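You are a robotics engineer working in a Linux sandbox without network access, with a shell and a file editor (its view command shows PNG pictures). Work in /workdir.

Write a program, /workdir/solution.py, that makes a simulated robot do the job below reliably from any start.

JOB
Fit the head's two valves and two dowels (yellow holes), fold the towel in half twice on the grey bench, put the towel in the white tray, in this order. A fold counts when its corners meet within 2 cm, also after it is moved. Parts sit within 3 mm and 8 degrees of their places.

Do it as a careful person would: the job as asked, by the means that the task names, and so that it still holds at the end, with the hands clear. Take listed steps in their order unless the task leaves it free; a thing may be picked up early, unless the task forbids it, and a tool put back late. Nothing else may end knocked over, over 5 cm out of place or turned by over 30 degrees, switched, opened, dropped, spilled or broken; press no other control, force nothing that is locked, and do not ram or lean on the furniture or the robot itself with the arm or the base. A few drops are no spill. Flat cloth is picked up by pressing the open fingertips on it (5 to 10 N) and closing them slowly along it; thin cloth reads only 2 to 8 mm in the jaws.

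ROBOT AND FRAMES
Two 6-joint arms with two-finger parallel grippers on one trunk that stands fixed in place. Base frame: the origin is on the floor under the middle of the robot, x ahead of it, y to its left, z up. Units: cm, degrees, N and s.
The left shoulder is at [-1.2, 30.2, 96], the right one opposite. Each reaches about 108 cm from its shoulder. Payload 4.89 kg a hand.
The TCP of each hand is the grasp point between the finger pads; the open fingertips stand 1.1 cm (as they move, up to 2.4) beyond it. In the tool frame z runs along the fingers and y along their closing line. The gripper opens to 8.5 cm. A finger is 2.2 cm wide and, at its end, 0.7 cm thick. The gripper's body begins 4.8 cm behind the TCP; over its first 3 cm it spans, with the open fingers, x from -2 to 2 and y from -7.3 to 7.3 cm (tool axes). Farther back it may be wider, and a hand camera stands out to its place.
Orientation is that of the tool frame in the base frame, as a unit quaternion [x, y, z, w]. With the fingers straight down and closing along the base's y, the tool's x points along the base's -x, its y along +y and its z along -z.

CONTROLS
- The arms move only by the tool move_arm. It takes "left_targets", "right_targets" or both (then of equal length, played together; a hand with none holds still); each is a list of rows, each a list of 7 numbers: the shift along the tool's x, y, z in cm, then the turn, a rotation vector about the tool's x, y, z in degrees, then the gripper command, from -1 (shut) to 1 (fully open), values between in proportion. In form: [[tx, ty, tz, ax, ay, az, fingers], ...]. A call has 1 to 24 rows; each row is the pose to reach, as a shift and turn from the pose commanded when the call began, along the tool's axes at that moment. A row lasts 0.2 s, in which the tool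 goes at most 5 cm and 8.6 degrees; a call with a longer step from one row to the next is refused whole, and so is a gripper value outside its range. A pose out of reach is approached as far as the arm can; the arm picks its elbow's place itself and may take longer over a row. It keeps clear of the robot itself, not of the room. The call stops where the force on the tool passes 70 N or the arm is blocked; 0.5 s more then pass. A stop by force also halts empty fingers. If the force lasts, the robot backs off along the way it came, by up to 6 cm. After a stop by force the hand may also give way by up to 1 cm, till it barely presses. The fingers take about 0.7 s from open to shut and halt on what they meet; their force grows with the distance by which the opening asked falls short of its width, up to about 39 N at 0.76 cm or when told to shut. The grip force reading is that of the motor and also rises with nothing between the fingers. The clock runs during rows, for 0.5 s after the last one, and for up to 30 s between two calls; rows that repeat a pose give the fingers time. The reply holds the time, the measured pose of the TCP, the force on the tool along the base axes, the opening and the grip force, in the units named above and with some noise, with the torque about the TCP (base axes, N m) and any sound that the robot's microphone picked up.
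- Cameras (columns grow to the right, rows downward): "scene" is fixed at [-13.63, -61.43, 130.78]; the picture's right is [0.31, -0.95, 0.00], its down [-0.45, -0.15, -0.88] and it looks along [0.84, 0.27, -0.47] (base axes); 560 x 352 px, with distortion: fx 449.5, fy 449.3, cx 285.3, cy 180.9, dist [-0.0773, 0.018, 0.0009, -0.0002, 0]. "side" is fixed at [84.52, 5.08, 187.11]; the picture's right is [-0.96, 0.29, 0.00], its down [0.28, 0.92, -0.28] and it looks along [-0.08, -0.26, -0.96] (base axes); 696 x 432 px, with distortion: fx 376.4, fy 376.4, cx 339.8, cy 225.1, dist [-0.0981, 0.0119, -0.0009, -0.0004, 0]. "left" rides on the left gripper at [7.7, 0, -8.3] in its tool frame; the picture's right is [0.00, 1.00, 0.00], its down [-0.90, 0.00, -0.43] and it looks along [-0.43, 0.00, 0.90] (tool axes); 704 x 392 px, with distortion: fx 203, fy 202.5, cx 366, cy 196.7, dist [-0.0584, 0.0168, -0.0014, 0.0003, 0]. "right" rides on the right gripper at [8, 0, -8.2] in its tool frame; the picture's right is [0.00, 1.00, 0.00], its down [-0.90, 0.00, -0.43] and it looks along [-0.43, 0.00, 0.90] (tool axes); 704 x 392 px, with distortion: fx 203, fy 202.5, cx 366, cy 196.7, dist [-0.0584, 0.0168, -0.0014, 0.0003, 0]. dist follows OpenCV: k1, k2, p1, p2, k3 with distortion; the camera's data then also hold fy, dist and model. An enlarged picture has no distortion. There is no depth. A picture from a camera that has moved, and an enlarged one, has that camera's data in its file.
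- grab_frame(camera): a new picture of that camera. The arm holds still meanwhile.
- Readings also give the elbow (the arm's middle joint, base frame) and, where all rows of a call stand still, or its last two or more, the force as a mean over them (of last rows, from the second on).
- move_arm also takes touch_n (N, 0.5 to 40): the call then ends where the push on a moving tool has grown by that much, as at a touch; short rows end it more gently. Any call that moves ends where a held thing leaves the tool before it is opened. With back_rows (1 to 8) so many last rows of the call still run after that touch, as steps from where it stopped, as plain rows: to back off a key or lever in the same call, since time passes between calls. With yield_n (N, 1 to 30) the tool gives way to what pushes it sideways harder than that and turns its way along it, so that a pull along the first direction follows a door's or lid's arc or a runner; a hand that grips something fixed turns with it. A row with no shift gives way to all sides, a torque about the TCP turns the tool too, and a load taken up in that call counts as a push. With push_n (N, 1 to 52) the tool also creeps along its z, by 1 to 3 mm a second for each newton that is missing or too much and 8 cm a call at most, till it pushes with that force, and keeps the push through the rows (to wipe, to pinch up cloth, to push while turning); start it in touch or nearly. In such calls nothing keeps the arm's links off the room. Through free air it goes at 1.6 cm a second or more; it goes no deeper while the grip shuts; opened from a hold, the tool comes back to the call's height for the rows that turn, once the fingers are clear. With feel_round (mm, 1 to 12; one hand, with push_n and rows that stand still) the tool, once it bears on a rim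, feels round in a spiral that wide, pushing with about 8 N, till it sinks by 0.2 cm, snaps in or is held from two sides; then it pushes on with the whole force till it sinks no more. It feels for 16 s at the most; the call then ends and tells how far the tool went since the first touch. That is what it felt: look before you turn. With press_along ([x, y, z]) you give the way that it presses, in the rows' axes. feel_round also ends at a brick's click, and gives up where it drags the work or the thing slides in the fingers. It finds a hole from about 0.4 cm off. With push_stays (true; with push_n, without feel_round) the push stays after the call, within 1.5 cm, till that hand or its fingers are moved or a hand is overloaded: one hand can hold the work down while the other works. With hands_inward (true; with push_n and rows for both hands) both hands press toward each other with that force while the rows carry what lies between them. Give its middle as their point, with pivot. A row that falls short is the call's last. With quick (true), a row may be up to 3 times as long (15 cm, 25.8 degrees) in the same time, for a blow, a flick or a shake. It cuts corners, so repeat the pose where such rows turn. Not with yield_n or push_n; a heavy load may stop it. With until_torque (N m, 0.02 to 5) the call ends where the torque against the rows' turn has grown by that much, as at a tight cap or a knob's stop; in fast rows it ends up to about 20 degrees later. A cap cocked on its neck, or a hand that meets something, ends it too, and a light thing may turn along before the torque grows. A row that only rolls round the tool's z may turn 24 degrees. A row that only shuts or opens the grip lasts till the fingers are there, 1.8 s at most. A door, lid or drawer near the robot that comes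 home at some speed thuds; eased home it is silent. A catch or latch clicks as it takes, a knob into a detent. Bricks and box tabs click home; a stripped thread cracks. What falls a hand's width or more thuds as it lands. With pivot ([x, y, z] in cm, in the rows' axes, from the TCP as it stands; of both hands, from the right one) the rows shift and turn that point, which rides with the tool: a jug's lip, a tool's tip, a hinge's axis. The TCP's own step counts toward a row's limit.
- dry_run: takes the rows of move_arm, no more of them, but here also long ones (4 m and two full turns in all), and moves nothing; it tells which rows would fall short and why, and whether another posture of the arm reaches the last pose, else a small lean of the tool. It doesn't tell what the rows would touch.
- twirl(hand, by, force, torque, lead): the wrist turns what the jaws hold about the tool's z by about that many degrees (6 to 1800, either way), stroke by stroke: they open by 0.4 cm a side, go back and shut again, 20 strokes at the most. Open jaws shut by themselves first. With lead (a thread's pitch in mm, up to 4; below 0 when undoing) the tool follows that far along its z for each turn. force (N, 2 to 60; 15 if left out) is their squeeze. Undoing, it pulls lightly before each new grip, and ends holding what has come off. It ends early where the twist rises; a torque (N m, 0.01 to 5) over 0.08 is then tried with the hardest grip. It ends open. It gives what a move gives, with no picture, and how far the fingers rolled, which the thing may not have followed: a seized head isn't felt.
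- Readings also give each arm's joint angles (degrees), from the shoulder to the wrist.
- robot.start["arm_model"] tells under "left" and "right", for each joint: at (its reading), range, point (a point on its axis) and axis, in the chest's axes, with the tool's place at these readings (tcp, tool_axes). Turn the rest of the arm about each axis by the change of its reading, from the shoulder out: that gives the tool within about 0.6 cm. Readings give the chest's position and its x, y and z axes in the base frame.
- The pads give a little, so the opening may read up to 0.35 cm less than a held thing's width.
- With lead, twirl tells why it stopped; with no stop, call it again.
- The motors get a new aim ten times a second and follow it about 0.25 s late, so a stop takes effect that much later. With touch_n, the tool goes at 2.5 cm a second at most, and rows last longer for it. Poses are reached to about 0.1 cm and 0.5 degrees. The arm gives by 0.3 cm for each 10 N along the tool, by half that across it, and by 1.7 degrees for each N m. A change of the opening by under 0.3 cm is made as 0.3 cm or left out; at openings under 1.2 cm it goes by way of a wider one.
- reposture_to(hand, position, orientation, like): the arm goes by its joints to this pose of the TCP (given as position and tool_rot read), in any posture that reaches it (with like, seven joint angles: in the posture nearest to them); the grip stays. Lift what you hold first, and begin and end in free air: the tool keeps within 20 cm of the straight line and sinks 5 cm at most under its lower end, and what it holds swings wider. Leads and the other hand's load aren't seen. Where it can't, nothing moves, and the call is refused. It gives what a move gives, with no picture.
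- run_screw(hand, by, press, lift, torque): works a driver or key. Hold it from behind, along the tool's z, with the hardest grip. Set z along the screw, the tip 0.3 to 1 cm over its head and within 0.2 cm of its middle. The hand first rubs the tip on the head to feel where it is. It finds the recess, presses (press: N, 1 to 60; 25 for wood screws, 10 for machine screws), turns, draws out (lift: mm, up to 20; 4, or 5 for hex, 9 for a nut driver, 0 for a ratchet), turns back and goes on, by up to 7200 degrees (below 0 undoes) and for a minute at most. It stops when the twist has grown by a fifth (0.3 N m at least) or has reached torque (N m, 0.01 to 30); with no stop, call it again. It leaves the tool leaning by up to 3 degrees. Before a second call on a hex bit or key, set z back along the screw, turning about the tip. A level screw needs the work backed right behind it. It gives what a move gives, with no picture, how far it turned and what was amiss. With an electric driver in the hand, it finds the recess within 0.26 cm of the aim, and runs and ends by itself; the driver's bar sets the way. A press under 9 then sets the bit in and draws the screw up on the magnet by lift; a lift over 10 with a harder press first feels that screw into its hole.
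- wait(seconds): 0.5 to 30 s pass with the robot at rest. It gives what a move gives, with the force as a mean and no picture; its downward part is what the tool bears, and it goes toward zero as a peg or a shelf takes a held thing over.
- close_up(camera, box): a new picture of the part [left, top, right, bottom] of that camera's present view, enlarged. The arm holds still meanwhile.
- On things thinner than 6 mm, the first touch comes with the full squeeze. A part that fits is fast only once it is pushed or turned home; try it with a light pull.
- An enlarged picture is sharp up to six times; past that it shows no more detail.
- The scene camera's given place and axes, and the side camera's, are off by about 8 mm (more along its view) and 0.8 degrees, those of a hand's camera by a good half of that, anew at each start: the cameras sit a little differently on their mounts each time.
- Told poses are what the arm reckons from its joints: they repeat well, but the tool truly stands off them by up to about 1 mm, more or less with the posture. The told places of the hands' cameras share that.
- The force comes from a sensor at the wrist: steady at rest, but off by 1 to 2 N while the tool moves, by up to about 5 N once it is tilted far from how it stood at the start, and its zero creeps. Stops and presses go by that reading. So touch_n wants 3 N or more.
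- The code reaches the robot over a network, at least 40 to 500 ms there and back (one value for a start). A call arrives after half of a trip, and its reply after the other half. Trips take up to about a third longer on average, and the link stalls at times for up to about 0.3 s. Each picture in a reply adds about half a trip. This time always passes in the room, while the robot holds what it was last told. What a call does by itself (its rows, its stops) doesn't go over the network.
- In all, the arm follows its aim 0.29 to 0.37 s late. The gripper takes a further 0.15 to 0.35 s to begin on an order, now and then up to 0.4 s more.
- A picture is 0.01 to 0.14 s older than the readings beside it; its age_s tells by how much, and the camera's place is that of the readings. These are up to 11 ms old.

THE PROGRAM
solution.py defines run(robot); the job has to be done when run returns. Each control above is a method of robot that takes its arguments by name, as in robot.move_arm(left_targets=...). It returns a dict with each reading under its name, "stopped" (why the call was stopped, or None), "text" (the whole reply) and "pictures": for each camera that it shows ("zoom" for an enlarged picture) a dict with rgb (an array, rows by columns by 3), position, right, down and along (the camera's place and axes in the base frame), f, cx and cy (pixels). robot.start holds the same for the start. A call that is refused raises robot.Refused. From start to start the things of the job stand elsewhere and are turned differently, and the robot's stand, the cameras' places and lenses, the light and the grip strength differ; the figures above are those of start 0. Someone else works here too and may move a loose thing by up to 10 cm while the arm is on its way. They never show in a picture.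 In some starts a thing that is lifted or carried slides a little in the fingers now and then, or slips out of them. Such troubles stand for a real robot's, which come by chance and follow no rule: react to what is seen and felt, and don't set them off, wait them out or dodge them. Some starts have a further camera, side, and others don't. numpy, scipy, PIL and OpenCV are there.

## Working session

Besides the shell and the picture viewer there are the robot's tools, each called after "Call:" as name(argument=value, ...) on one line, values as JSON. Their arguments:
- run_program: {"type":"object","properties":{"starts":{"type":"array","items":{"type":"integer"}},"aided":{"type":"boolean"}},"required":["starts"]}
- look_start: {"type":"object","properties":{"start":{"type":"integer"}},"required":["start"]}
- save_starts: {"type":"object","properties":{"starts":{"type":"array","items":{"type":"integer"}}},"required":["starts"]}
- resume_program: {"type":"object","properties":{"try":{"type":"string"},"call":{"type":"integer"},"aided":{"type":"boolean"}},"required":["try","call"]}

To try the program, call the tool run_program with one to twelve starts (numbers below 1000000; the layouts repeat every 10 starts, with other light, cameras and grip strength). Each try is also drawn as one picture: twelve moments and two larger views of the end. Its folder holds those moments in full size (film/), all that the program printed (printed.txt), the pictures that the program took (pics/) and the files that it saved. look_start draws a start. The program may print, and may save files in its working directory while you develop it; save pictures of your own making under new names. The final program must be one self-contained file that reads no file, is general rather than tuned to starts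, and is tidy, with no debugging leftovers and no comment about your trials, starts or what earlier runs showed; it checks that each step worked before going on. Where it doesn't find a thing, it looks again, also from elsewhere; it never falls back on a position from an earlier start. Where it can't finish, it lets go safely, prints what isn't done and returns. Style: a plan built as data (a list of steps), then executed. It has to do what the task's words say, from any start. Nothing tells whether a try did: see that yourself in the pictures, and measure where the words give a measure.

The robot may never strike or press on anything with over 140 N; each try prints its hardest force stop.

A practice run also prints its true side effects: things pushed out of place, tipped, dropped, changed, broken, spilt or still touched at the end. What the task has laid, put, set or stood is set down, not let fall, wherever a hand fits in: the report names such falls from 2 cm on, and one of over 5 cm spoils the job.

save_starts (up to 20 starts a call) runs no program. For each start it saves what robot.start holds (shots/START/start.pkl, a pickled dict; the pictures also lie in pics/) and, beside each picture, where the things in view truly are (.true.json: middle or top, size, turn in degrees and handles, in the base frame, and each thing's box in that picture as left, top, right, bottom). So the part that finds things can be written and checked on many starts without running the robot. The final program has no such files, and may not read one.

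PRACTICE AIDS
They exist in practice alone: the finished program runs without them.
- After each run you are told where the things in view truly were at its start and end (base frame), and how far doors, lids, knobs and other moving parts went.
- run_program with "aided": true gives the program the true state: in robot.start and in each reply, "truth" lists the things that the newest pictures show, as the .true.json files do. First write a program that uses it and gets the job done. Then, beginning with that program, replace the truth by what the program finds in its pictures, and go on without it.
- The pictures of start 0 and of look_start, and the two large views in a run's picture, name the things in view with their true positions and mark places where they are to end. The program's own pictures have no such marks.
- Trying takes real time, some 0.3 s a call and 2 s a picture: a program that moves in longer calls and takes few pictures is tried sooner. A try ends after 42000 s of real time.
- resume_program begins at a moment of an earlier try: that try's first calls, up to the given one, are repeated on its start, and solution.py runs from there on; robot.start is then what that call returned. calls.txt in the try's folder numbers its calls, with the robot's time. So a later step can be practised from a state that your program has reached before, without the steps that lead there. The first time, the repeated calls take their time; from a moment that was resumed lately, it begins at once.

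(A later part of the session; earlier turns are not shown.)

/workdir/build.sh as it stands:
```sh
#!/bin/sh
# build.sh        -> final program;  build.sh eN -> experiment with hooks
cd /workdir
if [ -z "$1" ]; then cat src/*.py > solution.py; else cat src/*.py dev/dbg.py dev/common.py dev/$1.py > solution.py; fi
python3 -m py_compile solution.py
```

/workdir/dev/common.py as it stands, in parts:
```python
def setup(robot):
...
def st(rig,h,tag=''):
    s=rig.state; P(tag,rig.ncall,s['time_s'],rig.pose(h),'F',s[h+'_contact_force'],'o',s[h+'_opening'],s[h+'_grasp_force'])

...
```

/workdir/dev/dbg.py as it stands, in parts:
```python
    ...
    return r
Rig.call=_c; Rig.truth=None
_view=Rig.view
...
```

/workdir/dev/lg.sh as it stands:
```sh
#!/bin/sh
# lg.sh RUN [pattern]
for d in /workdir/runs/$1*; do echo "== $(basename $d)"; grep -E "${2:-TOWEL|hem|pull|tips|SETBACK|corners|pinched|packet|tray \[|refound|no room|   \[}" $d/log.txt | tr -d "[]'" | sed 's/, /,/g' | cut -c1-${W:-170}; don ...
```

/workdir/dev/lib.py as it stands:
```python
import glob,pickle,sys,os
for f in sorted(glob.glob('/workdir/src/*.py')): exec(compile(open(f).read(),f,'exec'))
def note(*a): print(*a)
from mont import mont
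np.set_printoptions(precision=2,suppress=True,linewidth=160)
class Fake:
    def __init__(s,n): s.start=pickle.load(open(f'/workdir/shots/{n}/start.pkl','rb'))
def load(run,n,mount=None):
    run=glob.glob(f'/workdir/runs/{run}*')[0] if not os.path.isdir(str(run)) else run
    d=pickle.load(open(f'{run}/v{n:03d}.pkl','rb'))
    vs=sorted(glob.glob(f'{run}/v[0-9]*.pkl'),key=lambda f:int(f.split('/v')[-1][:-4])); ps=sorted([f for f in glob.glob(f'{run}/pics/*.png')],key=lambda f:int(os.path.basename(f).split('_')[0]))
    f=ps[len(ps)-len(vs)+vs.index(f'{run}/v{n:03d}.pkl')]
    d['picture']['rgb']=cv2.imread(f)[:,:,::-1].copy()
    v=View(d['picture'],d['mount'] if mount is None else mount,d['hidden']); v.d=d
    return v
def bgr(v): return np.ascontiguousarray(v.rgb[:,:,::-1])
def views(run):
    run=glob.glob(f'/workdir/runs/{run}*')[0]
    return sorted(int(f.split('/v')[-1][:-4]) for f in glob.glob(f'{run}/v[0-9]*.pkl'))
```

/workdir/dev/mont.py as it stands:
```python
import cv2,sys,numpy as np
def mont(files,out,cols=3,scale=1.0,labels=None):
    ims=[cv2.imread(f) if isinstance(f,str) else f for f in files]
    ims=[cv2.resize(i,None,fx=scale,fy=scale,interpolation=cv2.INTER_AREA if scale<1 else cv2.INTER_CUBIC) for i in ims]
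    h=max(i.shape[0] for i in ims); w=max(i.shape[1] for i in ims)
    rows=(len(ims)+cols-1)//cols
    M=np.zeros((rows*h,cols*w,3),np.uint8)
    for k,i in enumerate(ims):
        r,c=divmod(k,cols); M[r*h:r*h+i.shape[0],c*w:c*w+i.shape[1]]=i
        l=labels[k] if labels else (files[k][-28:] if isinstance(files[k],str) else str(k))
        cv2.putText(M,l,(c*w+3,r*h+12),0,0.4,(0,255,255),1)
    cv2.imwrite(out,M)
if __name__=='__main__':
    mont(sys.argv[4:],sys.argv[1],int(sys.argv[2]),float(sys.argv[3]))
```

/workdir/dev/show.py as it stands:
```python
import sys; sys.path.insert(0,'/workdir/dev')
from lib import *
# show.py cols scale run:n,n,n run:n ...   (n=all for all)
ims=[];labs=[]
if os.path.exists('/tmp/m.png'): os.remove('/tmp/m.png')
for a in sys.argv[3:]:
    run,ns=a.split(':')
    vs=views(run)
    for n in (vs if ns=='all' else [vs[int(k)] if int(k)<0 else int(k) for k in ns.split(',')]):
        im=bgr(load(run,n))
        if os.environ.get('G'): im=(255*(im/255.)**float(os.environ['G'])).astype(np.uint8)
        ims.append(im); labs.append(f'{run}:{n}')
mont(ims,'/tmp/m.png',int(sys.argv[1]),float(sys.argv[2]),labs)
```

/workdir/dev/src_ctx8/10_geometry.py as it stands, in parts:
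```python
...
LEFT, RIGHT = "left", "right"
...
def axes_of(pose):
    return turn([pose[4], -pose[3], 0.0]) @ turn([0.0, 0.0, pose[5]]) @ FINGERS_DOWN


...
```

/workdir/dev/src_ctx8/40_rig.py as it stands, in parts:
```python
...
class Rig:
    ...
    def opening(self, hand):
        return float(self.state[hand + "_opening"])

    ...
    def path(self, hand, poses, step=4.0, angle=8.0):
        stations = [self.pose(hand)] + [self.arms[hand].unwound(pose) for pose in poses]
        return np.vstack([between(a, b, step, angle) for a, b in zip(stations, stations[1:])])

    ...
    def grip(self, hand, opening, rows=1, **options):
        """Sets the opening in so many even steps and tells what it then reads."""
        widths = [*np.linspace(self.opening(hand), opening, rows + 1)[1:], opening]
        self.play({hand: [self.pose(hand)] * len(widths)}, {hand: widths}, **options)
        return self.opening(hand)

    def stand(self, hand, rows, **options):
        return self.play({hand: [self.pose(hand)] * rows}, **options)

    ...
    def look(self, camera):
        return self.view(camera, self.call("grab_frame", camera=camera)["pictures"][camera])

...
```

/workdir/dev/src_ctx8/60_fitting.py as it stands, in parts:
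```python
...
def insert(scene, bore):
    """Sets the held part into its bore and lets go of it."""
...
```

```bash
cd /workdir && python3 - <<'E'
import sys; sys.path.insert(0,'dev')
from lib import *
for n in views('079_start63'):
    if 140<n<205:
        v=load('079_start63',n); print(n,v.d['camera'],[(t['name'][:5],t['centre'],t['tilt']) for t in v.d['truth'] if 'lapped' in t['name'] or 'head' in t['name']])
E
sed -n 150,168p runs/079_start63/calls.txt; G=0.7 python3 dev/show.py 3 0.8 079_start63:144,145,156,161,167
```

```text
142 right [('scrap', [72.9, -37.6, 78.0], 0), ('big l', [75.3, -65.4, 77.3], 82), ('small', [70.2, -39.0, 77.8], 0)]
144 right [('scrap', [72.9, -37.6, 78.0], 0), ('big l', [71.8, -44.3, 90.4], 0), ('small', [70.2, -39.0, 77.8], 0)]
145 right [('scrap', [72.9, -37.6, 78.0], 0), ('big l', [71.8, -44.3, 90.4], 0), ('small', [70.2, -39.0, 77.8], 0)]
156 right [('scrap', [72.1, -38.1, 78.0], 0), ('big l', [69.0, -43.0, 91.7], 22), ('small', [69.4, -39.4, 77.7], 0)]
157 right [('scrap', [72.1, -38.1, 78.0], 0), ('big l', [69.1, -43.0, 91.6], 22), ('small', [69.4, -39.4, 77.7], 0)]
159 right [('scrap', [72.1, -38.1, 78.0], 0), ('big l', [76.8, -39.0, 101.0], 38), ('small', [69.4, -39.4, 77.7], 0)]
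161 right [('scrap', [72.1, -38.1, 78.0], 0), ('big l', [76.1, -40.4, 93.6], 23), ('small', [69.4, -39.4, 77.7], 0)]
166 right [('scrap', [72.1, -38.1, 78.0], 0), ('big l', [70.3, -33.8, 76.9], 180), ('small', [69.4, -39.4, 77.7], 0)]
167 right [('scrap', [72.1, -38.1, 78.0], 0), ('big l', [70.3, -33.8, 76.9], 180), ('small', [69.4, -39.4, 77.7], 0)]
170 right [('scrap', [72.1, -38.1, 78.0], 0), ('big l', [70.3, -33.8, 76.9], 180), ('small', [69.4, -39.4, 77.7], 0)]
172 right [('scrap', [72.1, -38.1, 78.0], 0), ('big l', [70.3, -33.8, 76.9], 180), ('small', [69.4, -39.4, 77.7], 0)]
174 right [('scrap', [72.1, -38.1, 78.0], 0), ('big l', [70.3, -33.8, 76.9], 180), ('small', [69.4, -39.4, 77.7], 0)]
176 right [('scrap', [72.1, -38.1, 78.0], 0), ('big l', [70.3, -33.8, 76.9], 180), ('small', [69.4, -39.4, 77.7], 0)]
178 right [('scrap', [72.1, -38.1, 78.0], 0), ('big l', [70.3, -33.8, 76.9], 180), ('small', [69.4, -39.4, 77.7], 0)]
180 right [('scrap', [72.1, -38.1, 78.0], 0), ('big l', [70.3, -33.8, 76.9], 180), ('small', [69.4, -39.4, 77.7], 0)]
181 right [('scrap', [72.1, -38.1, 78.0], 0), ('big l', [70.3, -33.8, 76.9], 180), ('small', [69.4, -39.4, 77.7], 0)]
183 right [('scrap', [72.1, -38.1, 78.0], 0), ('big l', [70.3, -33.8, 76.9], 180), ('small', [69.4, -39.4, 77.7], 0)]
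186 right [('scrap', [72.1, -38.1, 78.0], 0), ('big l', [70.3, -33.8, 76.9], 180), ('small', [69.4, -39.4, 77.7], 0)]
188 right [('scrap', [72.1, -38.1, 78.0], 0), ('big l', [70.3, -33.8, 76.9], 180), ('small', [69.4, -39.4, 77.7], 0)]
190 right [('scrap', [72.1, -38.1, 78.0], 0), ('big l', [70.3, -33.8, 76.9], 180), ('small', [69.4, -39.4, 77.7], 0)]
192 right [('scrap', [72.1, -38.1, 78.0], 0), ('big l', [70.3, -33.8, 76.9], 180), ('small', [69.4, -39.4, 77.7], 0)]
194 right [('scrap', [72.1, -38.1, 78.0], 0), ('big l', [70.3, -33.8, 76.9], 180), ('small', [69.4, -39.4, 77.7], 0)]
196 right [('scrap', [72.1, -38.1, 78.0], 0), ('big l', [70.3, -33.8, 76.9], 180), ('small', [69.4, -39.4, 77.7], 0)]
198 right [('scrap', [72.1, -38.1, 78.0], 0), ('big l', [70.3, -33.8, 76.9], 180), ('small', [69.4, -39.4, 77.7], 0)]
200 right [('scrap', [72.1, -38.1, 78.0], 0), ('big l', [70.3, -33.8, 76.9], 180), ('small', [69.4, -39.4, 77.7], 0)]
202 right [('scrap', [72.1, -38.1, 78.0], 0), ('big l', [70.3, -33.8, 76.9], 180), ('small', [69.4, -39.4, 77.7], 0)]
204 right [('scrap', [72.1, -38.1, 78.0], 0), ('big l', [70.3, -33.8, 76.9], 180), ('small', [69.4, -39.4, 77.7], 0)]
150 278.8 s move_arm
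151 283.8 s move_arm
152 285.6 s move_arm
153 289.0 s move_arm
154 289.9 s move_arm
155 292.6 s move_arm
156 292.6 s close_up
157 292.7 s close_up
158 297.3 s move_arm
159 297.4 s close_up
160 299.0 s move_arm
161 299.1 s close_up
162 302.5 s move_arm
163 304.5 s move_arm
164 305.6 s move_arm
165 307.4 s move_arm
166 307.5 s close_up
167 307.6 s close_up
168 309.0 s move_arm
```

View /tmp/m.png

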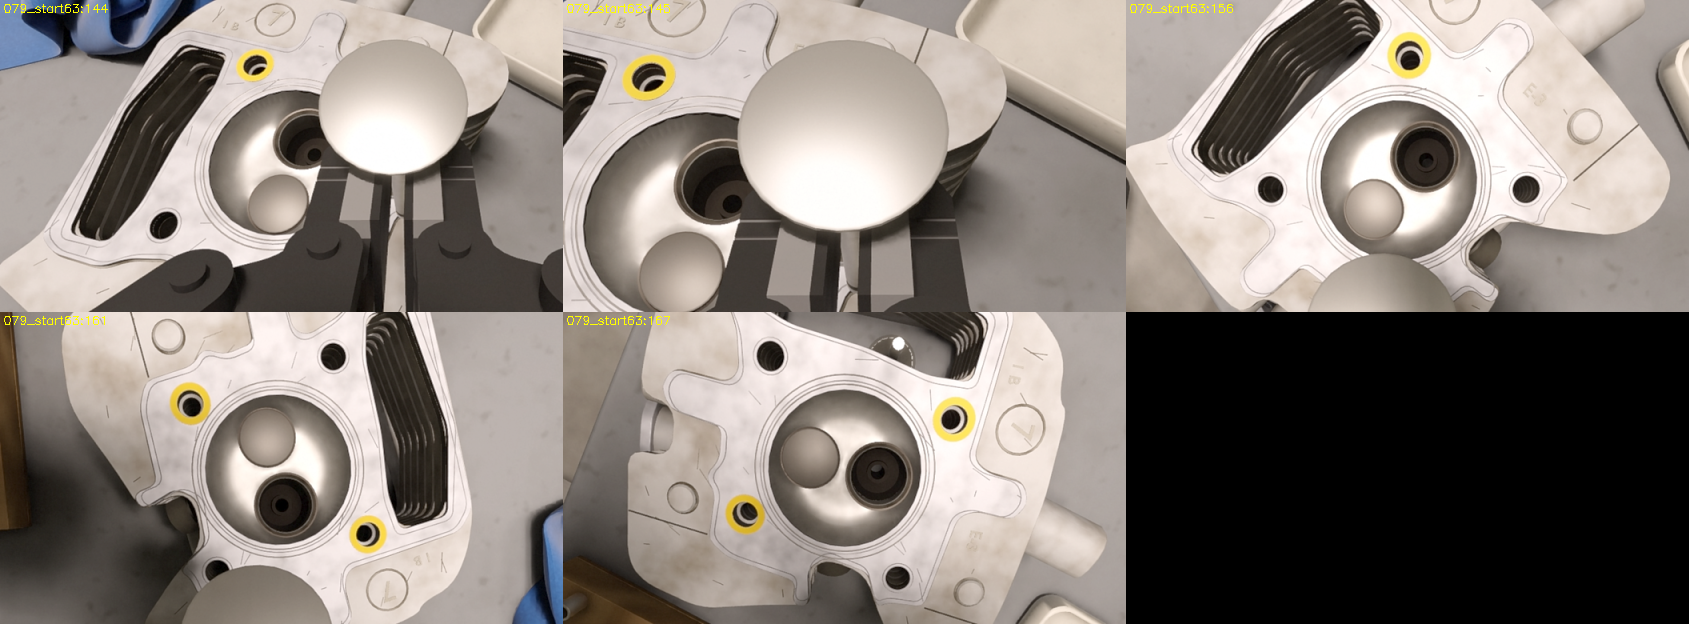

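```bash
cd /workdir && python3 - <<'E'
import sys; sys.path.insert(0,'dev')
from lib import *
for n in (70,81,82,145,156,159,161):
    try: v=load('079_start63',n)
    except: continue
    p=v.d['poses']['right']; t=[t for t in v.d['truth'] if 'big' in t['name']][0]
    print(n,v.d['openings']['right'],(np.array(t['centre'])-p[:3])@axes_of(p),p)
# opening after let-go in all runs
import re
for d in sorted(glob.glob('runs/07[29]*')):
    L=open(d+'/log.txt').read().split('\n'); vs=views(d.split('/')[1]); out=[]
    for l in L:
        if 'STEP press' in l:
            n=int(l.split()[0]); a=[k for k in vs if k<n][-1]; b=[k for k in vs if k>n][0]
            out.append([pickle.load(open(f'{d}/v{k:03d}.pkl','rb'))['openings']['right'] for k in (a,b)])
    print(d,out)
E
cat src/54_parts.py src/56_scene.py
```

```text
70 0.51 [  1.88 -17.71  33.22] [ 76.15 -38.99  91.28 -34.03 -43.34  51.92]
81 0.92 [ 27.12 -16.43  28.62] [ 74.02 -34.12  93.08  -4.91 -15.17  59.96]
82 0.92 [ 27.12 -16.43  28.62] [ 74.02 -34.12  93.08  -4.91 -15.17  59.96]
145 0.51 [-0.78 -0.09  0.23] [  72.07  -44.23   91.17   45.76   29.85 -146.92]
156 0.51 [-0.17 -0.06  1.44] [  69.01  -43.26   93.13    4.91   14.92 -119.94]
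159 0.51 [-0.15 -0.05  1.46] [ 76.65 -38.95 102.46   0.     0.    -0.46]
161 0.51 [-0.18 -0.    1.47] [ 76.31 -40.53  95.06 -15.07   4.93   0.12]
runs/072_start46 [[0.53, 0.99], [0.53, 0.92], [0.92, 1.28], [0.92, 1.28]]
runs/072_start48 [[0.51, 1.01], [0.51, 1.01], [0.91, 1.31], [0.91, 1.31]]
runs/072_start49 [[0.52, 1.0], [0.52, 1.0], [0.92, 1.32], [0.92, 1.32]]
runs/072_start57 [[0.53, 1.0], [0.53, 0.83], [0.92, 1.28], [0.92, 1.28]]
runs/079_start26 [[0.52, 1.0], [0.52, 1.0], [0.92, 1.32], [0.92, 1.32]]
runs/079_start60 [[0.53, 1.01], [0.53, 1.01], [0.95, 1.2], [0.92, 1.32]]
runs/079_start61 [[0.51, 0.99], [0.51, 0.9], [0.96, 1.31], [0.93, 1.31]]
runs/079_start62 [[0.53, 1.0], [0.53, 1.0], [0.92, 1.33], [0.92, 1.28]]
runs/079_start63 [[0.51, 0.92], [0.51, 0.51]]
runs/079_start64 [[0.53, 0.99]]
runs/079_start65 [[0.51, 1.01], [0.51, 1.01], [0.9, 1.33], [0.94, 1.33]]
runs/079_start66 [[0.52, 1.0], [0.52, 1.0], [0.92, 1.32], [0.92, 1.32]]
runs/079_start67 [[0.52, 0.99], [0.52, 0.99], [0.91, 1.33], [0.91, 1.33]]
runs/079_start68 [[0.52, 1.0], [0.52, 1.0], [0.92, 1.32], [0.92, 1.32]]
runs/079_start69 [[0.52, 1.0], [0.52, 1.0], [0.92, 1.32], [0.92, 1.28]]
# ---------------------------------------------------------------- finding valves and dowels

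Kind = namedtuple("Kind", "name length top_radius radius shank sunk")
BIG_VALVE = Kind("big valve", 7.8, 1.365, 0.275, 1.5, 5.15)
SMALL_VALVE = Kind("small valve", 7.8, 1.165, 0.275, 1.35, 5.2)
DOWEL = Kind("dowel", 2.0, 0.45, 0.45, 0.1, 0.8)
VALVES = (BIG_VALVE, SMALL_VALVE)


class Part:
    """A valve or a dowel: the middle of its upper end and the way from there to its tip."""

    def __init__(self, kind, top, axis):
        self.kind, self.top, self.axis = kind, np.asarray(top, float), unit(axis)
        self.middle, self.tip = self.at(kind.length / 2), self.at(kind.length)

    @classmethod
    def lying(cls, kind, place, yaw, level=BENCH):
        """The part as it rests on its side, on its tip or on the bench's front edge."""
        way = heading(yaw)
        borne = np.clip((place[0] - BENCH_LOW[0] - 0.2) / max(-way[0], 1e-3), 3.0, 7.7)
        slope = (kind.top_radius - kind.radius) / borne
        return cls(kind, at_height(place, level + kind.top_radius), way - slope * UP)

    def at(self, depth):
        return self.top + np.multiply.outer(depth, self.axis)

    def carried(self, start, end):
        """The part after the hand that holds it has gone from one pose to another."""
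        change = axes_of(end) @ axes_of(start).T
        return Part(self.kind, end[:3] + change @ (self.top - start[:3]), change @ self.axis)

    def across(self, eye):
        side = unit(cross(self.axis, self.middle - eye))
        return side, cross(side, self.axis)

    def spheres(self):
        kind, (side, far) = self.kind, self.across(self.middle + [1.0, 2.0, 9.0])
        ring = circle(np.zeros(3), kind.top_radius - kind.radius, 10)[:, :2] @ [side, far]
        points = np.vstack([self.at(np.arange(0.3, kind.length, 0.6)), self.at(0.2) + ring])
        return np.c_[points, np.full(len(points), kind.radius)]

    def edges(self, eye):
        """For the shank, the top and the tip, points on the edges that show from the eye and their directions."""
        kind, (side, far) = self.kind, self.across(eye)
        shank = self.at(np.linspace(kind.shank, kind.length - 0.2, 10))
        outward, around = COMPASS @ [side, far], COMPASS @ [far, -side]
        end = slice(3, 10) if (self.tip - eye) @ self.axis < 0 else slice(15, 22)
        return [(np.vstack([shank + kind.radius * side, shank - kind.radius * side]), self.axis),
                (self.at(0.02) + kind.top_radius * outward, around),
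                (self.tip + 0.95 * kind.radius * outward[end], around[end])]


COMPASS = circle(np.zeros(3), 1.0, 24)[:, :2]


def edge_field(shade, sigma, free):
    """For each pixel the cosine and sine of twice its gradient's angle, faded where it is weak, and whether it counts."""
    right, down = (cv2.Sobel(shade, -1, *order) * (sigma / 8) for order in ((1, 0), (0, 1)))
    weight = free / ((right ** 2 + down ** 2).mean(axis=2) + 0.015 ** 2)
    return np.dstack([(right ** 2 - down ** 2).mean(axis=2) * weight, (2 * right * down).mean(axis=2) * weight, free])


class Edges:
    """The edges in some views, at a blur in cm as seen at a place; weights tell how much a thing's edges count."""

    def __init__(self, views, place, blur, weights=(1.0, 1.0, 0.2)):
        self.views, self.weights, self.fields = views, weights, []
        for view in views:
            sigma = max(0.8, blur * view.focal[0] / length(place - view.place))
            self.fields.append(edge_field(np.log(view.smooth(sigma) + 12), sigma, view.open_part()))

    def agreement(self, thing):
        """How well each of a thing's edges shows, from -1 to 1."""
        sums = []
        for view, field in zip(self.views, self.fields):
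            edges = thing.edges(view.place)
            points = np.vstack([points for points, _ in edges])
            x, y = (view.project(np.vstack([points + 0.02 * way for points, way in edges])) - view.project(points)).T
            values = view.sample(field, points)
            match = (values[:, 0] * (y * y - x * x) - values[:, 1] * 2 * x * y) / (x * x + y * y + 1e-12)
            firsts = np.cumsum([0] + [len(points) for points, _ in edges[:-1]])
            sums.append(np.add.reduceat([match, values[:, 2] + 0.3 / len(self.views)], firsts, axis=1))
        return np.divide(*np.sum(sums, axis=0))

    def score(self, thing):
        agreement = self.agreement(thing)
        weights = np.ones(len(agreement)) if self.weights is None else np.array(self.weights)
        return (2 * np.average(agreement, weights=weights) + agreement[weights >= 1].min()) / 3

    def fit(self, make, start, steps):
        values, score = climb(lambda values: self.score(make(values)), start, steps)
        return make(values), score

    def fit_lying(self, part, step):
        level = part.top[2] - part.kind.top_radius
        return self.fit(lambda values: Part.lying(part.kind, values, values[2], level),
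                        (*part.top[:2], bearing(part.axis)), (step, step, 120 * step / part.kind.length))

    def fit_standing(self, part, step):
        return self.fit(lambda values: Part(part.kind, at_height(values, part.top[2]), -UP), part.top[:2], (step, step))


def shanks(views, kind, level, support, count=24):
    """The middles and bearings of pairs of edges on a level surface that look like the shank of this kind."""
    chart = Chart(BENCH_LOW - [6, 2], BENCH_HIGH, 8)
    field = np.zeros(3)
    for view in views:
        shade = chart.draw(view, np.log(view.smooth(0.6) + 12), level + 0.6)
        free = ndimage.binary_erosion(chart.draw(view, view.open_part(), level + 0.6) > 0.99, iterations=2)
        field = field + edge_field(cv2.GaussianBlur(shade, (0, 0), 0.6), 1.0, free)
    field = field[..., :2] / (field[..., 2:] + 0.7)
    offsets, span = Chart((-9, -9), (9.1, 9.1), chart.scale).places, 0.85 * (kind.length - kind.shank)
    answers, yaws = [], np.arange(0, 180, 4.0)
    for yaw in yaws:
        match = (field @ heading(-2 * yaw)[:2]).astype(np.float32)
        along, off = np.abs(offsets @ heading(yaw)[:2]), offsets @ heading(yaw + 90)[:2]
        course = (along < span / 2) - 0.6 * (np.abs(along - span / 2 - 2.5 - span / 4) < span / 4)
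        lines = [np.exp(-((off - side * 0.9 * kind.radius) / 0.12) ** 2) * course for side in (-1, 1)]
        answers.append(np.minimum(*(cv2.filter2D(match, -1, line / line.clip(0).sum(), borderType=cv2.BORDER_CONSTANT)
                                    for line in lines)))
    best, found = np.max(answers, axis=0), []
    if support:
        best[support.distance(at_height(chart.places, BENCH + 0.2)) > 0] = 0
    while len(found) < count and best.max() > 0.1:
        cell = np.unravel_index(best.argmax(), best.shape)
        found.append((chart.places[cell], yaws[np.argmax([answer[cell] for answer in answers])]))
        best[np.linalg.norm(chart.places - chart.places[cell], axis=-1) < 0.6 * span] = 0
    return found


def find_lying(views, kind, level, support=None):
    """The parts like this kind that may lie on a level surface, with their scores, best first."""
    found = []
    edges = Edges(views, at_height((BENCH_LOW + BENCH_HIGH) / 2, level), 0.1)
    for (middle, yaw), flip in itertools.product(shanks(views, kind, level, support), (0, 180)):
        guesses = [Part.lying(kind, middle - share * kind.length * heading(yaw + flip)[:2], yaw + flip, level)
                   for share in np.arange(0.3, 0.9, 0.03)]
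        part, score = edges.fit_lying(max(guesses, key=edges.score), 0.2)
        if np.all((BENCH_LOW + 0.3 < part.top[:2]) & (part.top[:2] < BENCH_HIGH - 0.3)):
            found.append((part, score))
    distinct = []
    for part, score in sorted(found, key=lambda fit: -fit[1]):
        if all(Spheres(other.spheres()).distance(part.spheres()[:, :3]).min() > 0.1 for other, _ in distinct):
            distinct.append((part, score))
    return distinct


# ---------------------------------------------------------------- the scene

ROOM = {"bench": Box.spanning((*BENCH_LOW, 0), (*BENCH_HIGH, BENCH)),
        "side wall": Box.spanning((-50, -100, 0), (130, -75, 250)),
        "back wall": Box.spanning((110, -100, 0), (130, 100, 250)),
        "shelf": Box.spanning((69.7, 20, 0), (115, 120, 200))}
REST = {LEFT: make_pose((42, 20, 100)), RIGHT: make_pose((50, -50, 105))}
LOOKOUTS = np.array([(58, -52, 104, 15, 0, 0), (66, -64, 100, 0, -18, 90), (88, -64, 100, 12, -18, 90),
                     (88, -38, 104, 12, 0, 0), (74, -22, 106, 10, 5, 0), (74, -52, 104, 0, -10, 0)], float)
RING_VIEWS = ((28, (25, 0), 0, (0, -0.2)), (20, (25, 0), 0, (0.6, -0.3)), (20, (25, 0), 0, (-0.6, -0.3)),
              (20, (5, 15), 70, (0, -0.2)), (20, (5, -15), -70, (0, -0.2)), (19, (-8, 0), 0, (0, -0.45)))
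PEGS = [(along, across, 3.8) for along in (-4.8, 4.8) for across in (-1.7, 1.7)]


class Scene:
    """What has been seen of the things on the bench."""

    def __init__(self, rig):
        self.rig, self.head, self.views = rig, None, []
        self.loose, self.fitted, self.in_fingers, self.misses = [], {}, None, 0
        self.towel, self.folds, self.facing, self.spreads = None, None, 180, 0
        rig.obstacles.update(ROOM)

    def held(self):
        """The part in the right hand, where it is now."""
        return self.in_fingers and self.in_fingers[0].carried(self.in_fingers[1], self.rig.pose(RIGHT))

    def note_held(self, part):
        pose = self.rig.pose(RIGHT)
        self.in_fingers = part and (part, pose)
        spheres = part.spheres() if part else np.zeros((0, 4))
        self.rig.arms[RIGHT].load = np.c_[(spheres[:, :3] - pose[:3]) @ axes_of(pose), spheres[:, 3]]

    def overview(self, pose):
        self.rig.travel(RIGHT, pose, opening=0.0)
        lens = self.rig.lens(RIGHT, pose)
        box = [*(lens.centre - [1.0, 0.9] * lens.focal), *(lens.centre + [1.0, 0.22] * lens.focal)]
        reply = self.rig.call("close_up", camera=RIGHT, box=[max(int(v), 0) for v in box])
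        return self.rig.view(RIGHT, reply["pictures"]["zoom"])

    def note_head(self, head):
        self.head = head
        self.rig.obstacles.update(head.boxes())
        for bore, kind in self.fitted.items():
            self.rig.obstacles[bore] = Spheres(self.seated(kind, bore).spheres())

    def seated(self, kind, bore):
        return Part(kind, self.head.mouth(bore) + (kind.length - kind.sunk) * UP, -UP)

    def calibrate(self):
        """Finds the head, and from several views of its rings how the right camera sits on its hand."""
        rig = self.rig
        pair = next(filter(None, (ring_pair(yellow_rings(self.overview(pose)), 1.0) for pose in LOOKOUTS)), None)
        if pair is None:
            raise Setback("the head's yellow holes are not to be seen")
        holes = np.array([centre for centre, _ in pair])
        middle, views = holes.mean(axis=0), []
        rig.obstacles["head"] = Box(middle - 5 * UP, (26, 26, 10))
        for distance, lean, yaw, off_axis in RING_VIEWS:
            pose = rig.facing(RIGHT, middle, distance, lean, yaw, off_axis)
            if rig.clearance(RIGHT, pose, 0.0) > 1.0:
                rig.travel(RIGHT, pose)
                views.append(rig.zoom(RIGHT, middle, 6.2))
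        holes, rig.mounts[RIGHT] = fit_rings(views, holes)
        self.note_head(Head.seen_in([View(view.picture, rig.mounts[RIGHT]) for view in views], holes))

    def follow_head(self):
        """Checks that the head is where it was, and looks for it if it is not. Gives the view that shows it."""
        rig = self.rig
        view = rig.zoom(RIGHT, self.head.middle, 6.2)
        head = self.head.followed(view)
        for pose in [rig.facing(RIGHT, self.head.middle, 30, (0, 0), 0, (0, -0.4)), *LOOKOUTS]:
            if head:
                break
            pair = ring_pair(yellow_rings(self.overview(pose)), 0.5)
            if pair:
                holes = at_height([centre for centre, _ in pair], self.head.middle[2])
                view = rig.inspect(RIGHT, circle(holes.mean(axis=0), 5.0, 4), 24, -UP)
                head = Head.seen_in([view], holes).followed(view)
        if not head:
            raise Setback("the head is not to be seen")
        self.note_head(head)
        return view

    def look_round(self):
        """Looks over the bench from several sides."""
        if self.head is None:
            self.calibrate()
        self.views = [self.overview(pose) for pose in LOOKOUTS]
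        self.follow_head()
        return self.views

    def survey(self):
        """Notes what stands on the bench and is in the arms' way."""
        obstacles = self.rig.obstacles
        self.look_round()
        views = self.views_past("head", "pipe")
        block, tray = find_box(views, woodness, BLOCK_SIZE), find_tray(views)
        if block is None or tray is None:
            raise Setback("the block or the tray is not to be seen")
        obstacles.update(block=block, tray=tray, towel=find_heap(views))
        edges = Edges(views, block.middle, 0.06)
        fits = [edges.fit_standing(Part(DOWEL, block.middle + block.axes @ peg, -UP), 0.15) for peg in PEGS]
        self.loose = [part for part, score in sorted(fits, key=lambda fit: -fit[1]) if score > 0.27]

    def views_past(self, *names):
        """The views of the last survey with these things blotted out."""
        hidden = [self.rig.obstacles[name].corners(0.1) for name in names]
        return [View(view.picture, self.rig.mounts[RIGHT], view.hidden + hidden) for view in self.views]

    def lying(self, kind):
        """The parts of about this kind that the last survey shows on the bench, best first."""
        found = find_lying(self.views_past("head", "pipe", "towel", "block", "tray"), kind, BENCH)
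        for part, score in found[:4]:
            note("guess", part, score)
        return [part for part, score in found[:4] if score > 0.25]

    def strayed(self, kind):
        """The parts of about this kind that the last survey shows on top of other things."""
        for name, level in (("tray", BENCH + Tray.FLOOR), ("head", DECK), ("block", BENCH + BLOCK_SIZE[2])):
            for part, score in find_lying(self.views, kind, level, self.rig.obstacles[name])[:2]:
                if score > 0.3:
                    yield part

    def avoid_all_but(self, part):
        self.loose = [other for other in self.loose if length(other.middle - part.middle) > 1.5]
        self.rig.obstacles["loose"] = Spheres(np.vstack([np.zeros((1, 4)), *(other.spheres() for other in self.loose)]))
```

```bash
cd /workdir && cat > dev/e47.py <<'E'
def run(robot):
    rig=setup(robot); rig.asked[RIGHT]=0.0
    st(rig,RIGHT,'start')
    rig.grip(RIGHT,rig.opening(RIGHT)+0.4); st(rig,RIGHT,'opened'); print(rig.state['text'][:600])
    rig.stand(RIGHT,5); st(rig,RIGHT,'stood')
    rig.grip(RIGHT,1.3); st(rig,RIGHT,'opened')
    rig.look(RIGHT); print([(t['name'][:5],t['centre'],t['tilt']) for t in rig.truth if 'lapped' in t['name'] or 'head' in t['name']])
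E
./build.sh e47
```

```text
(no output)
```

Call:
resume_program(try="079_start63", call=151, aided=true)

```text
start 63: the program crashed; ended at 284 s after 2 calls; force stops 0; side effects: clean head is still touched; clean intake is still touched; picture: runs/080_start63/film.png
truly, at the start (base frame, cm): scraped cylinder head middle [72.7, -37.9, 78.0], turned -70.0 degrees; big lapped valve middle [72.6, -72.2, 73.8], turned -55.0 degrees; small lapped valve middle [71.4, -58.5, 73.7], turned 133.0 degrees; dowel sleeve middle [61.5, -53.4, 77.6], turned -90.0 degrees; dowel sleeve middle [61.5, -56.8, 77.6], turned -90.0 degrees; towel middle [77.8, -14.3, 74.7], its own corners [[75.9, -19.8, 73.1], [87.4, -20.1, 76.1], [87.9, -2.1, 73.5], [63.0, -10.3, 73.1]], 34% lying open; grey bench top [83.4, -28.8, 73.0], turned -90.0 degrees; white tray top [95.7, -53.8, 73.4], turned -90.0 degrees; valve block middle [66.3, -55.1, 75.2], turned -90.0 degrees
truly, at the end (base frame, cm): scraped cylinder head middle [72.9, -37.6, 78.0], turned -70.0 degrees; big lapped valve middle [73.1, -38.2, 81.1], turned 177.0 degrees; small lapped valve middle [70.2, -39.0, 77.8], turned 35.0 degrees; dowel sleeve middle [61.5, -53.4, 77.6], turned -90.0 degrees; dowel sleeve middle [61.5, -56.8, 77.6], turned -90.0 degrees; towel middle [77.8, -14.3, 74.7], its own corners [[75.9, -19.8, 73.1], [87.4, -20.1, 76.1], [87.9, -2.1, 73.5], [63.0, -10.3, 73.1]], 34% lying open; grey bench top [83.4, -28.8, 73.0], turned -90.0 degrees; white tray top [95.7, -53.8, 73.4], turned -90.0 degrees; valve block middle [66.3, -55.1, 75.2], turned -90.0 degrees; white tray middle [95.7, -53.8, 74.4], turned -90.0 degrees
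Traceback (most recent call last):
  File "solution.py", line 2393, in run
    st(rig,RIGHT,'start')
    ~~^^^^^^^^^^^^^^^^^^^
  File "solution.py", line 2351, in st
    s=rig.state; P(tag,rig.ncall,s['time_s'],rig.pose(h),'F',s[h+'_contact_force'],'o',s[h+'_opening'],s[h+'_grasp_force'])
                       ^^^^^^^^^
AttributeError: 'Rig' object has no attribute 'ncall'. Did you mean: 'call'?
```

```bash
cd /workdir && sed -i 's/^Rig.call=_c; Rig.truth=None/Rig.call=_c; Rig.truth=None; Rig.ncall=0/' dev/dbg.py; ./build.sh e47
```

```text
(no output)
```

Call:
resume_program(try="079_start63", call=151, aided=true)

```text
start 63: the program ran to its end; ended at 288 s after 6 calls; force stops 0; side effects: clean head is still touched; clean intake is still touched; picture: runs/081_start63/film.png
truly, at the start (base frame, cm): scraped cylinder head middle [72.7, -37.9, 78.0], turned -70.0 degrees; big lapped valve middle [72.6, -72.2, 73.8], turned -55.0 degrees; small lapped valve middle [71.4, -58.5, 73.7], turned 133.0 degrees; dowel sleeve middle [61.5, -53.4, 77.6], turned -90.0 degrees; dowel sleeve middle [61.5, -56.8, 77.6], turned -90.0 degrees; towel middle [77.8, -14.3, 74.7], its own corners [[75.9, -19.8, 73.1], [87.4, -20.1, 76.1], [87.9, -2.1, 73.5], [63.0, -10.3, 73.1]], 34% lying open; grey bench top [83.4, -28.8, 73.0], turned -90.0 degrees; white tray top [95.7, -53.8, 73.4], turned -90.0 degrees; valve block middle [66.3, -55.1, 75.2], turned -90.0 degrees
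truly, at the end (base frame, cm): scraped cylinder head middle [72.9, -37.6, 78.0], turned -70.0 degrees; big lapped valve middle [73.1, -38.1, 80.6], turned 168.0 degrees; small lapped valve middle [70.1, -39.0, 77.7], turned 35.0 degrees; dowel sleeve middle [61.5, -53.4, 77.6], turned -90.0 degrees; dowel sleeve middle [61.5, -56.8, 77.6], turned -90.0 degrees; towel middle [77.8, -14.3, 74.7], its own corners [[75.9, -19.8, 73.1], [87.4, -20.1, 76.1], [87.9, -2.1, 73.5], [63.0, -10.3, 73.1]], 34% lying open; grey bench top [83.4, -28.8, 73.0], turned -90.0 degrees; white tray top [95.7, -53.8, 73.4], turned -90.0 degrees; valve block middle [66.3, -55.1, 75.2], turned -90.0 degrees; white tray middle [95.7, -53.8, 74.4], turned -90.0 degrees
start 0 283.8 [73.25, -38.04, 81.9, 46.09, 30.12, -146.85] F [-2.3, -2.1, 3.1] o 0.51 32.9
opened 1 285.1 [73.29, -38.02, 82.02, 46.41, 30.32, -146.65] F [-2.8, -1.7, 5.8] o 0.76 2.3
time_s: 285.1
left_position: [42.05, 19.99, 102.38]
left_tool_rot: [0.0, 1.0, 0.0, 0.001]
left_contact_force: [-0.1, -0.1, -0.1]
left_mean force: [-0.13, -0.1, -0.08]
left_torque: [0.04, -0.02, -0.02]
left_opening: 8.53
left_grasp_force: 0.1
left_joint angles: [12.9, -10.2, 0.0, 116.9, 106.7, 90.0, 12.9]
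left_elbow: [-1.48, 43.01, 137.81]
right_position: [71.64, -39.1, 83.38]
right_tool_rot: [0.848, 0.254, 0.446, -0.132]
right_contact_force: [-2.8, -1.7, 5.8]
right_mean force: [-1.83, -1.54, 4.98]
right_torque: [0.08, 0.01, 0.07]
right_opening: 0.76
right_grasp_force: 2.3
right_joint angles: [
stood 2 286.8 [73.29, -38.02, 82.02, 46.41, 30.32, -146.65] F [-2.8, -2.2, 6.0] o 0.76 2.4
opened 3 288.4 [73.34, -38.0, 82.02, 46.18, 30.3, -146.81] F [-0.4, -0.8, 5.5] o 1.32 0.0
[('scrap', [72.9, -37.6, 78.0], 0), ('big l', [73.1, -38.1, 80.6], 2), ('small', [70.1, -39.0, 77.7], 0)]
```

```bash
cd /workdir && W=200 dev/lg.sh 079_start64 "." | head -64; python3 - <<'E'
import sys; sys.path.insert(0,'dev')
from lib import *
last=None
for n in views('079_start64'):
    if n<200:
        d=pickle.load(open(f'runs/079_start64/v{n:03d}.pkl','rb')); r=[(t['name'][:5],t['centre'],t['tilt']) for t in d['truth'] if 'small' in t['name'] or 'head' in t['name']]
        if r!=last: print(n,r)
        last=r
E
```

```text
== 079_start64
1 2s STEP set the first valve into its guide
15 22s calibrated 12 65.73,-31.53,73.56,-36.13,-0.03,0.28,0.3,-0.26,0.0,0.31 0.07,0.21
28 39s guess small valve < small -0.02,0.04,0.02 tilt 83 83 > 0.66
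28 39s guess small valve < big l -0.2,-0.11,-0.08 tilt 82 83 > 0.49
28 39s guess small valve < small -13.25,-3.33,-0.27 tilt 83 79 > 0.25
28 39s guess small valve < dowel 9.19,12.11,-3.88 tilt 0 83 > 0.2
33 54s close small valve < small 0.02,0.05,0.02 tilt 83 83 > 0.66
38 59s hold 0.38 55,0,2.75,1
41 71s last small valve < small 0.02,0.05,0.02 tilt 83 83 > 0.63
42 74s down 0.0,-0.01,0.03,-0.0,0.03,-0.14 -1.5,1.3,0.2
45 79s in hand small valve < small 0.01,-0.02,-0.04 tilt 83 83 > 0.55 0.6 0.15,-0.04,-0.04,0.16 0.0,0.64,0.31
   46 stopped in row 5 (right hand): the held thing left the tool; the commanded pose is now the measured one {}
46 82s SETBACK Setback(the right hand did not arrive (stopped in row 5 (right hand): the held thing left the tool; the commanded pose is now the measured one)) 
47 83s STEP set the first valve into its guide
60 100s guess small valve < big l 0.09,0.09,-0.08 tilt 82 83 > 0.48
60 100s guess small valve < dowel -9.91,-12.91,-4.22 tilt 0 78 > 0.26
60 100s guess small valve < big l 30.03,28.13,-0.08 tilt 82 83 > 0.21
60 100s guess small valve < dowel 9.63,12.19,-3.88 tilt 0 83 > 0.21
65 114s close small valve < big l -0.03,0.14,-0.08 tilt 82 83 > 0.46
70 121s hold 0.92 55,8,2.75,1
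73 133s last big valve < big l -0.03,0.08,0.02 tilt 82 82 > 0.56
73 133s hold 1.11 55,16,2.9,1
75 134s last big valve < big l -0.03,0.08,0.02 tilt 82 82 > 0.51
76 138s down 0.05,0.04,0.05,0.03,0.04,0.14 0.0,2.1,1.6
79 142s in hand big valve < big l -0.03,0.07,-0.01 tilt 82 82 > 0.59 0.59 -0.01,-0.02,0.02,-0.02 0.0,0.58,0.65
81 147s lookout 74.62,-35.81,91.45,-12.13,53.7,-77.27 0.05
82 147s in hand big valve < big l 0.02,-0.05,0.07 tilt 1 0 > 0.52 0.52 0.04,0.0,0.13,0.05 0.0,0.57,0.41
86 155s touch 0.02,0.02,0.01,0.07,0.3,0.11 3.3,-2.2,0.4
87 157s felt 0.04,0.01,0.01,-0.04,0.77,0.05 2.8,-2.4,8.9
   88 stopped in row 8 (right hand): it sank and bears again,or is held from two sides; the commanded pose is now t {the right tool went since the first touch: -0.13,0.04,-1.84}
88 168s felt 0.0,-0.03,-1.92,2.9,-2.22,-0.79 1.9,-0.4,1.2
91 174s STEP press the first valve home
94 176s seat big valve < big l -0.04,0.09,-0.02 tilt 0 0 > -0.02,0.73,0.22
98 189s pressed -0.1 -0.4,1.1,8.3
99 192s pressed -0.09 -0.3,0.5,2.8
103 195s seat big valve < big l -0.08,0.15,-0.02 tilt 0 0 > 0.06,0.73,0.02
103 195s STEP set the second valve into its guide
116 216s guess small valve < small 31.46,-7.83,-3.18 tilt 180 83 > 0.3
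116 216s guess small valve < big l 38.91,-6.33,-4.08 tilt 0 83 > 0.19
116 216s guess small valve < small 19.85,-8.37,-3.18 tilt 180 83 > 0.18
116 216s guess small valve < big l 7.06,-9.55,-4.08 tilt 0 83 > 0.17
121 232s close small valve < small 31.67,-8.45,-3.18 tilt 180 83 > 0.28
125 245s close small valve < small 31.88,-0.42,-2.78 tilt 180 83 > 0.17
130 254s close small valve < big l 34.48,-10.29,-3.68 tilt 0 83 > 0.28
134 266s close small valve < big l -5.55,-4.93,5.95 tilt 0 83 > 0.29
134 266s SETBACK Setback(no part is where one seemed to be) 
135 271s STEP set the second valve into its guide
148 292s guess small valve < small 25.6,-4.17,-3.18 tilt 180 83 > 0.39
148 292s guess small valve < big l 39.71,45.3,-4.08 tilt 0 83 > 0.29
148 292s guess small valve < dowel -9.9,-12.88,-4.22 tilt 0 78 > 0.27
148 292s guess small valve < big l 39.21,-6.9,-4.08 tilt 0 83 > 0.24
153 307s close small valve < small 25.5,-4.05,-3.18 tilt 180 83 > 0.17
158 319s close small valve < big l 39.65,45.42,-4.08 tilt 0 83 > 0.23
162 328s close small valve < dowel -9.96,-13.01,-4.27 tilt 0 78 > 0.21
166 344s close small valve < small 31.9,-0.39,-2.78 tilt 180 83 > 0.16
171 356s close small valve < small 32.71,19.63,-2.78 tilt 180 83 > 0.21
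171 356s SETBACK Setback(no part is where one seemed to be) 
172 367s STEP set the second valve into its guide
180 384s drawn 0.0,1.0,0.0 69.7,-28.72,82.46,0.0,-0.16,-90.0 -0.3,-4.8,2.7
198 411s guess small valve < small 26.17,-3.94,-3.18 tilt 180 83 > 0.33
198 411s guess small valve < small 31.2,-5.3,-3.18 tilt 180 83 > 0.29
198 411s guess small valve < dowel -9.89,-12.86,-4.21 tilt 0 79 > 0.26
198 411s guess small valve < big l 6.98,-8.67,-3.98 tilt 0 83 > 0.22
3 [('scrap', [68.7, -32.7, 78.0], 0), ('small', [70.9, -66.8, 73.7], 83)]
45 [('scrap', [68.7, -32.7, 78.0], 0), ('small', [70.9, -66.7, 77.2], 83)]
49 [('scrap', [68.7, -32.7, 78.0], 0), ('small', [74.1, -65.7, 76.9], 180)]
183 [('scrap', [68.7, -29.5, 78.0], 0), ('small', [74.1, -65.7, 76.9], 180)]
```

```bash
cd /workdir && python3 dev/packets.py 079 | cut -c1-170;  W=200 dev/lg.sh 079_start65 "TOWEL|packet|SETB|taken|tips|drawn|ahead|STEP" | sed -n '/STEP fold the towel in half$/,/STEP spread/p' | head -50
```

```text
079_start26 F1 L[ 0.3 -0.4] R[ 0.0 -0.4] | [-0.09,0.09,-0.21,0.49] -0.26 0.14 0.0
079_start60 F1 L[ 0.5  0.0] R[ 0.4  0.1] | [-0.19,0.09,-0.05,0.52] -0.29 0.22 0.0
079_start61 F1 L[ 0.4 -0.3] R[ 0.4 -0.4] | [-0.43,-0.09,-0.21,0.45] -0.37 0.38 0.0
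079_start61 F1 L[ 0.2  0.5] R[-0.2  0.2] | [-0.35,0.71,-0.05,0.28] -0.36 0.28 0.0
079_start62 F1 L[ 0.2  0.5] R[ 0.2 -0.1] | [-0.29,-0.02,-0.19,0.48] -0.31 0.16 0.0
079_start65 F1 L[ 0.7  0.8] R[-0.2  0.4] | [-0.32,0.23,-0.21,0.51] -0.3 0.12 0.0
079_start66 F1 L[ 0.1 -0.7] R[ 0.5 -0.4] | [-0.58,0.72,0.14,0.38] -0.55 0.34 0.0
079_start67 F1 L[ 0.1 -0.2] R[ 0.1  0.1] | [-0.21,-0.01,-0.35,0.42] -0.29 0.16 0.0
079_start68 F1 L[ 0.2  0.8] R[ 0.4  0.3] | [-0.21,-0.02,-0.13,0.45] -0.19 0.27 0.0
079_start69 F1 L[ 0.7  0.3] R[ 0.1  0.0] | [-0.32,-0.09,-0.29,0.4] -0.38 0.12 0.0
079_start26 F2 x[-0.1 -0.1 -0.2  0.4] y[-0.0  0.2 -0.1 -0.0] 0.78 | [-0.13,-0.01,0.13,0.24] -0.27 0.17 0.0
079_start60 F2 x[ 0.2 -0.2 -0.1  0.1] y[ 0.0 -0.2  0.0  0.2] 0.64 | [0.31,0.01,0.3,0.2] -0.33 0.12 0.0
079_start61 F2 x[ 1.4 -0.5 -0.6 -0.2] y[-0.2  0.1 -0.1  0.3] 2.06 | [-0.17,0.27,0.85,-0.07] -0.56 0.2 0.0
079_start61 F2 x[ 0.5 -0.6  0.1 -0.1] y[-0.3  0.3 -0.0  0.1] 1.39 | [-0.29,0.3,0.5,0.28] -0.52 0.12 0.0
079_start62 F2 x[ 0.4 -0.2  0.0 -0.3] y[-0.3 -0.0  0.2  0.2] 1.11 | [-0.06,0.04,0.12,0.31] -0.3 0.1 0.0
079_start65 F2 x[ 1.1 -0.4 -0.1 -0.5] y[-0.6  0.2 -0.0  0.4] 1.91 | [-0.29,0.29,0.3,0.18] -0.44 0.18 0.0
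079_start66 F2 x[ 0.0 -0.2 -0.2  0.4] y[ 0.1  0.0 -0.1 -0.1] 0.68 | [0.07,-0.23,0.18,0.32] -0.21 0.17 0.0
079_start67 F2 x[ 0.1 -0.4  0.0  0.3] y[ 0.2  0.2 -0.3 -0.2] 1.00 | [-0.05,0.02,0.15,0.17] -0.25 0.17 0.0
079_start68 F2 x[ 0.6 -0.5  0.2 -0.3] y[-0.1 -0.1 -0.1  0.2] 1.12 | [-0.2,0.04,0.08,0.27] -0.22 0.22 0.0
079_start69 F2 x[ 0.5 -0.1  0.0 -0.4] y[-0.4  0.0  0.2  0.2] 1.19 | [-0.23,0.24,-0.21,0.06] -0.32 0.12 0.0
079_start26 T x[-0.2 -0.2 -0.3  0.8] y[ 0.1  0.1  0.1 -0.2] 1.16 | [-0.57,-0.11,-0.13,0.07] -0.4 0.14 0.0
079_start60 T x[ 0.2 -0.3 -0.2  0.3] y[ 0.0 -0.1  0.0  0.0] 0.77 | [-0.48,-0.13,-0.06,0.06] -0.24 0.14 0.0
079_start61 T x[ 0.4 -0.8 -0.1  0.7] y[-0.1  0.4  0.0 -0.5] 1.76 | [-0.73,0.04,0.27,-0.29] -0.4 0.52 0.0
079_start62 T x[ 0.4 -0.5 -0.1  0.1] y[-0.2  0.2  0.2 -0.0] 1.10 | [-0.61,-0.14,0.32,0.05] -0.28 0.2 0.0
079_start65 T x[ 0.9 -0.5 -0.5  0.2] y[-0.1  0.1  0.1 -0.0] 1.45 | [-0.66,-0.34,0.4,-0.11] -1.37 0.25 0.0
079_start66 T x[-0.2 -0.5 -0.3  0.8] y[ 0.3  0.2 -0.1 -0.3] 1.42 | [-0.33,0.07,-0.22,-0.16] -0.24 0.15 0.0
079_start67 T x[-0.2 -0.6 -0.1  0.9] y[ 0.4  0.4 -0.2 -0.4] 1.75 | [-0.34,0.26,-0.07,-0.32] -0.33 0.25 0.0
079_start68 T x[ 0.2 -0.6  0.0  0.3] y[ 0.0  0.1  0.0 -0.2] 1.00 | [-0.54,-0.13,-0.23,-0.09] -0.35 0.19 0.0
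079_start69 T x[ 0.3 -0.4 -0.3  0.3] y[-0.2  0.1  0.2 -0.1] 0.88 | [-0.71,-0.12,0.34,-0.05] -0.28 0.31 0.0
334 658s STEP fold the towel in half
352 714s taken right,0.4,-0.6,3.3,0.2 left,-2.5,-1.5,6.4,0.31
  TOWEL taken 56.3,6.2,73.4,55.4,-23.4,74.4,90.0,-23.7,73.1,90.5,5.5,73.1 0.9 74.4
358 734s ahead -0.7
362 741s tips 62.63,5.54,73.2,63.58,-24.18,73.2
  TOWEL  68.2,6.3,80.4,67.3,-23.3,81.2,63.7,-24.1,73.1,62.3,5.0,73.1 0.51 81.2
365 745s drawn 0.3
  TOWEL  63.8,5.9,75.0,63.7,-23.6,75.7,63.5,-24.1,73.1,62.2,5.0,73.1 0.5 75.7
  TOWEL  62.8,5.8,73.1,63.2,-23.7,73.3,63.4,-24.1,73.1,62.1,5.0,73.1 0.51 74.0
374 765s packet 82.51,6.46,62.26,5.52,63.22,-24.1,83.6,-23.43 -0.32,0.23,-0.21,0.51 -0.3 0.12 0.0
374 765s STEP fold the towel in half again
374 765s packet 82.51,6.46,62.26,5.52,63.22,-24.1,83.6,-23.43 -0.32,0.23,-0.21,0.51 -0.3 0.12 0.0
386 798s taken right,1.3,-0.6,8.1,0.27 left,-1.8,-1.6,11.7,0.27
  TOWEL taken 55.0,-18.8,74.9,84.2,-19.4,73.3,84.6,-19.1,73.1,55.7,-19.3,74.4 0.51 74.9
392 815s ahead -1.77
396 820s tips 64.18,2.74,73.2,61.88,-18.52,73.2
  TOWEL  66.1,-18.9,81.6,63.6,-18.7,73.1,62.1,-17.9,73.3,66.7,-19.3,81.1 0.27 81.6
399 824s drawn 0.2
  TOWEL  62.3,-18.0,76.0,63.3,-18.7,73.1,61.8,-17.9,73.3,62.9,-18.4,75.5 0.25 76.0 SPREAD 3.15
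  TOWEL  61.7,-17.7,73.4,63.3,-18.7,73.1,61.8,-17.9,73.3,62.1,-18.1,73.3 0.26 74.9 SPREAD 1.91
408 844s packet 78.06,1.55,63.67,2.3,61.64,-18.49,76.63,-19.19 -0.29,0.29,0.3,0.18 -0.44 0.18 0.0
408 844s STEP put the towel in the tray
408 844s packet 78.06,1.55,63.67,2.3,61.64,-18.49,76.63,-19.19 -0.29,0.29,0.3,0.18 -0.44 0.18 0.0
420 880s taken right,1.1,-1.4,6.2,0.35
  TOWEL taken 75.1,-17.2,73.4,76.0,-15.6,73.1,75.3,-17.1,73.3,75.5,-16.8,73.3 0.25 75.1 SPREAD 1.86
  TOWEL  102.5,-37.0,73.9,101.8,-36.9,73.5,103.2,-37.1,73.7,103.2,-37.1,73.8 0.26 75.0 SPREAD 1.45
441 936s packet 87.67,-57.09,101.71,-57.41,102.77,-37.18,87.68,-36.6 -0.66,-0.34,0.4,-0.11 -1.37 0.25 0.0
441 936s SETBACK Setback("the towels corners do not meet") 
442 938s STEP put the towel in the tray
442 938s SETBACK Undone(the towel has to be laid out anew) 
443 939s STEP fold the towel in half again
443 939s SETBACK Undone(the towel has to be laid out anew) 
444 941s STEP fold the towel in half
444 941s SETBACK Undone(the towel has to be laid out anew) 
445 942s STEP spread the towel
```

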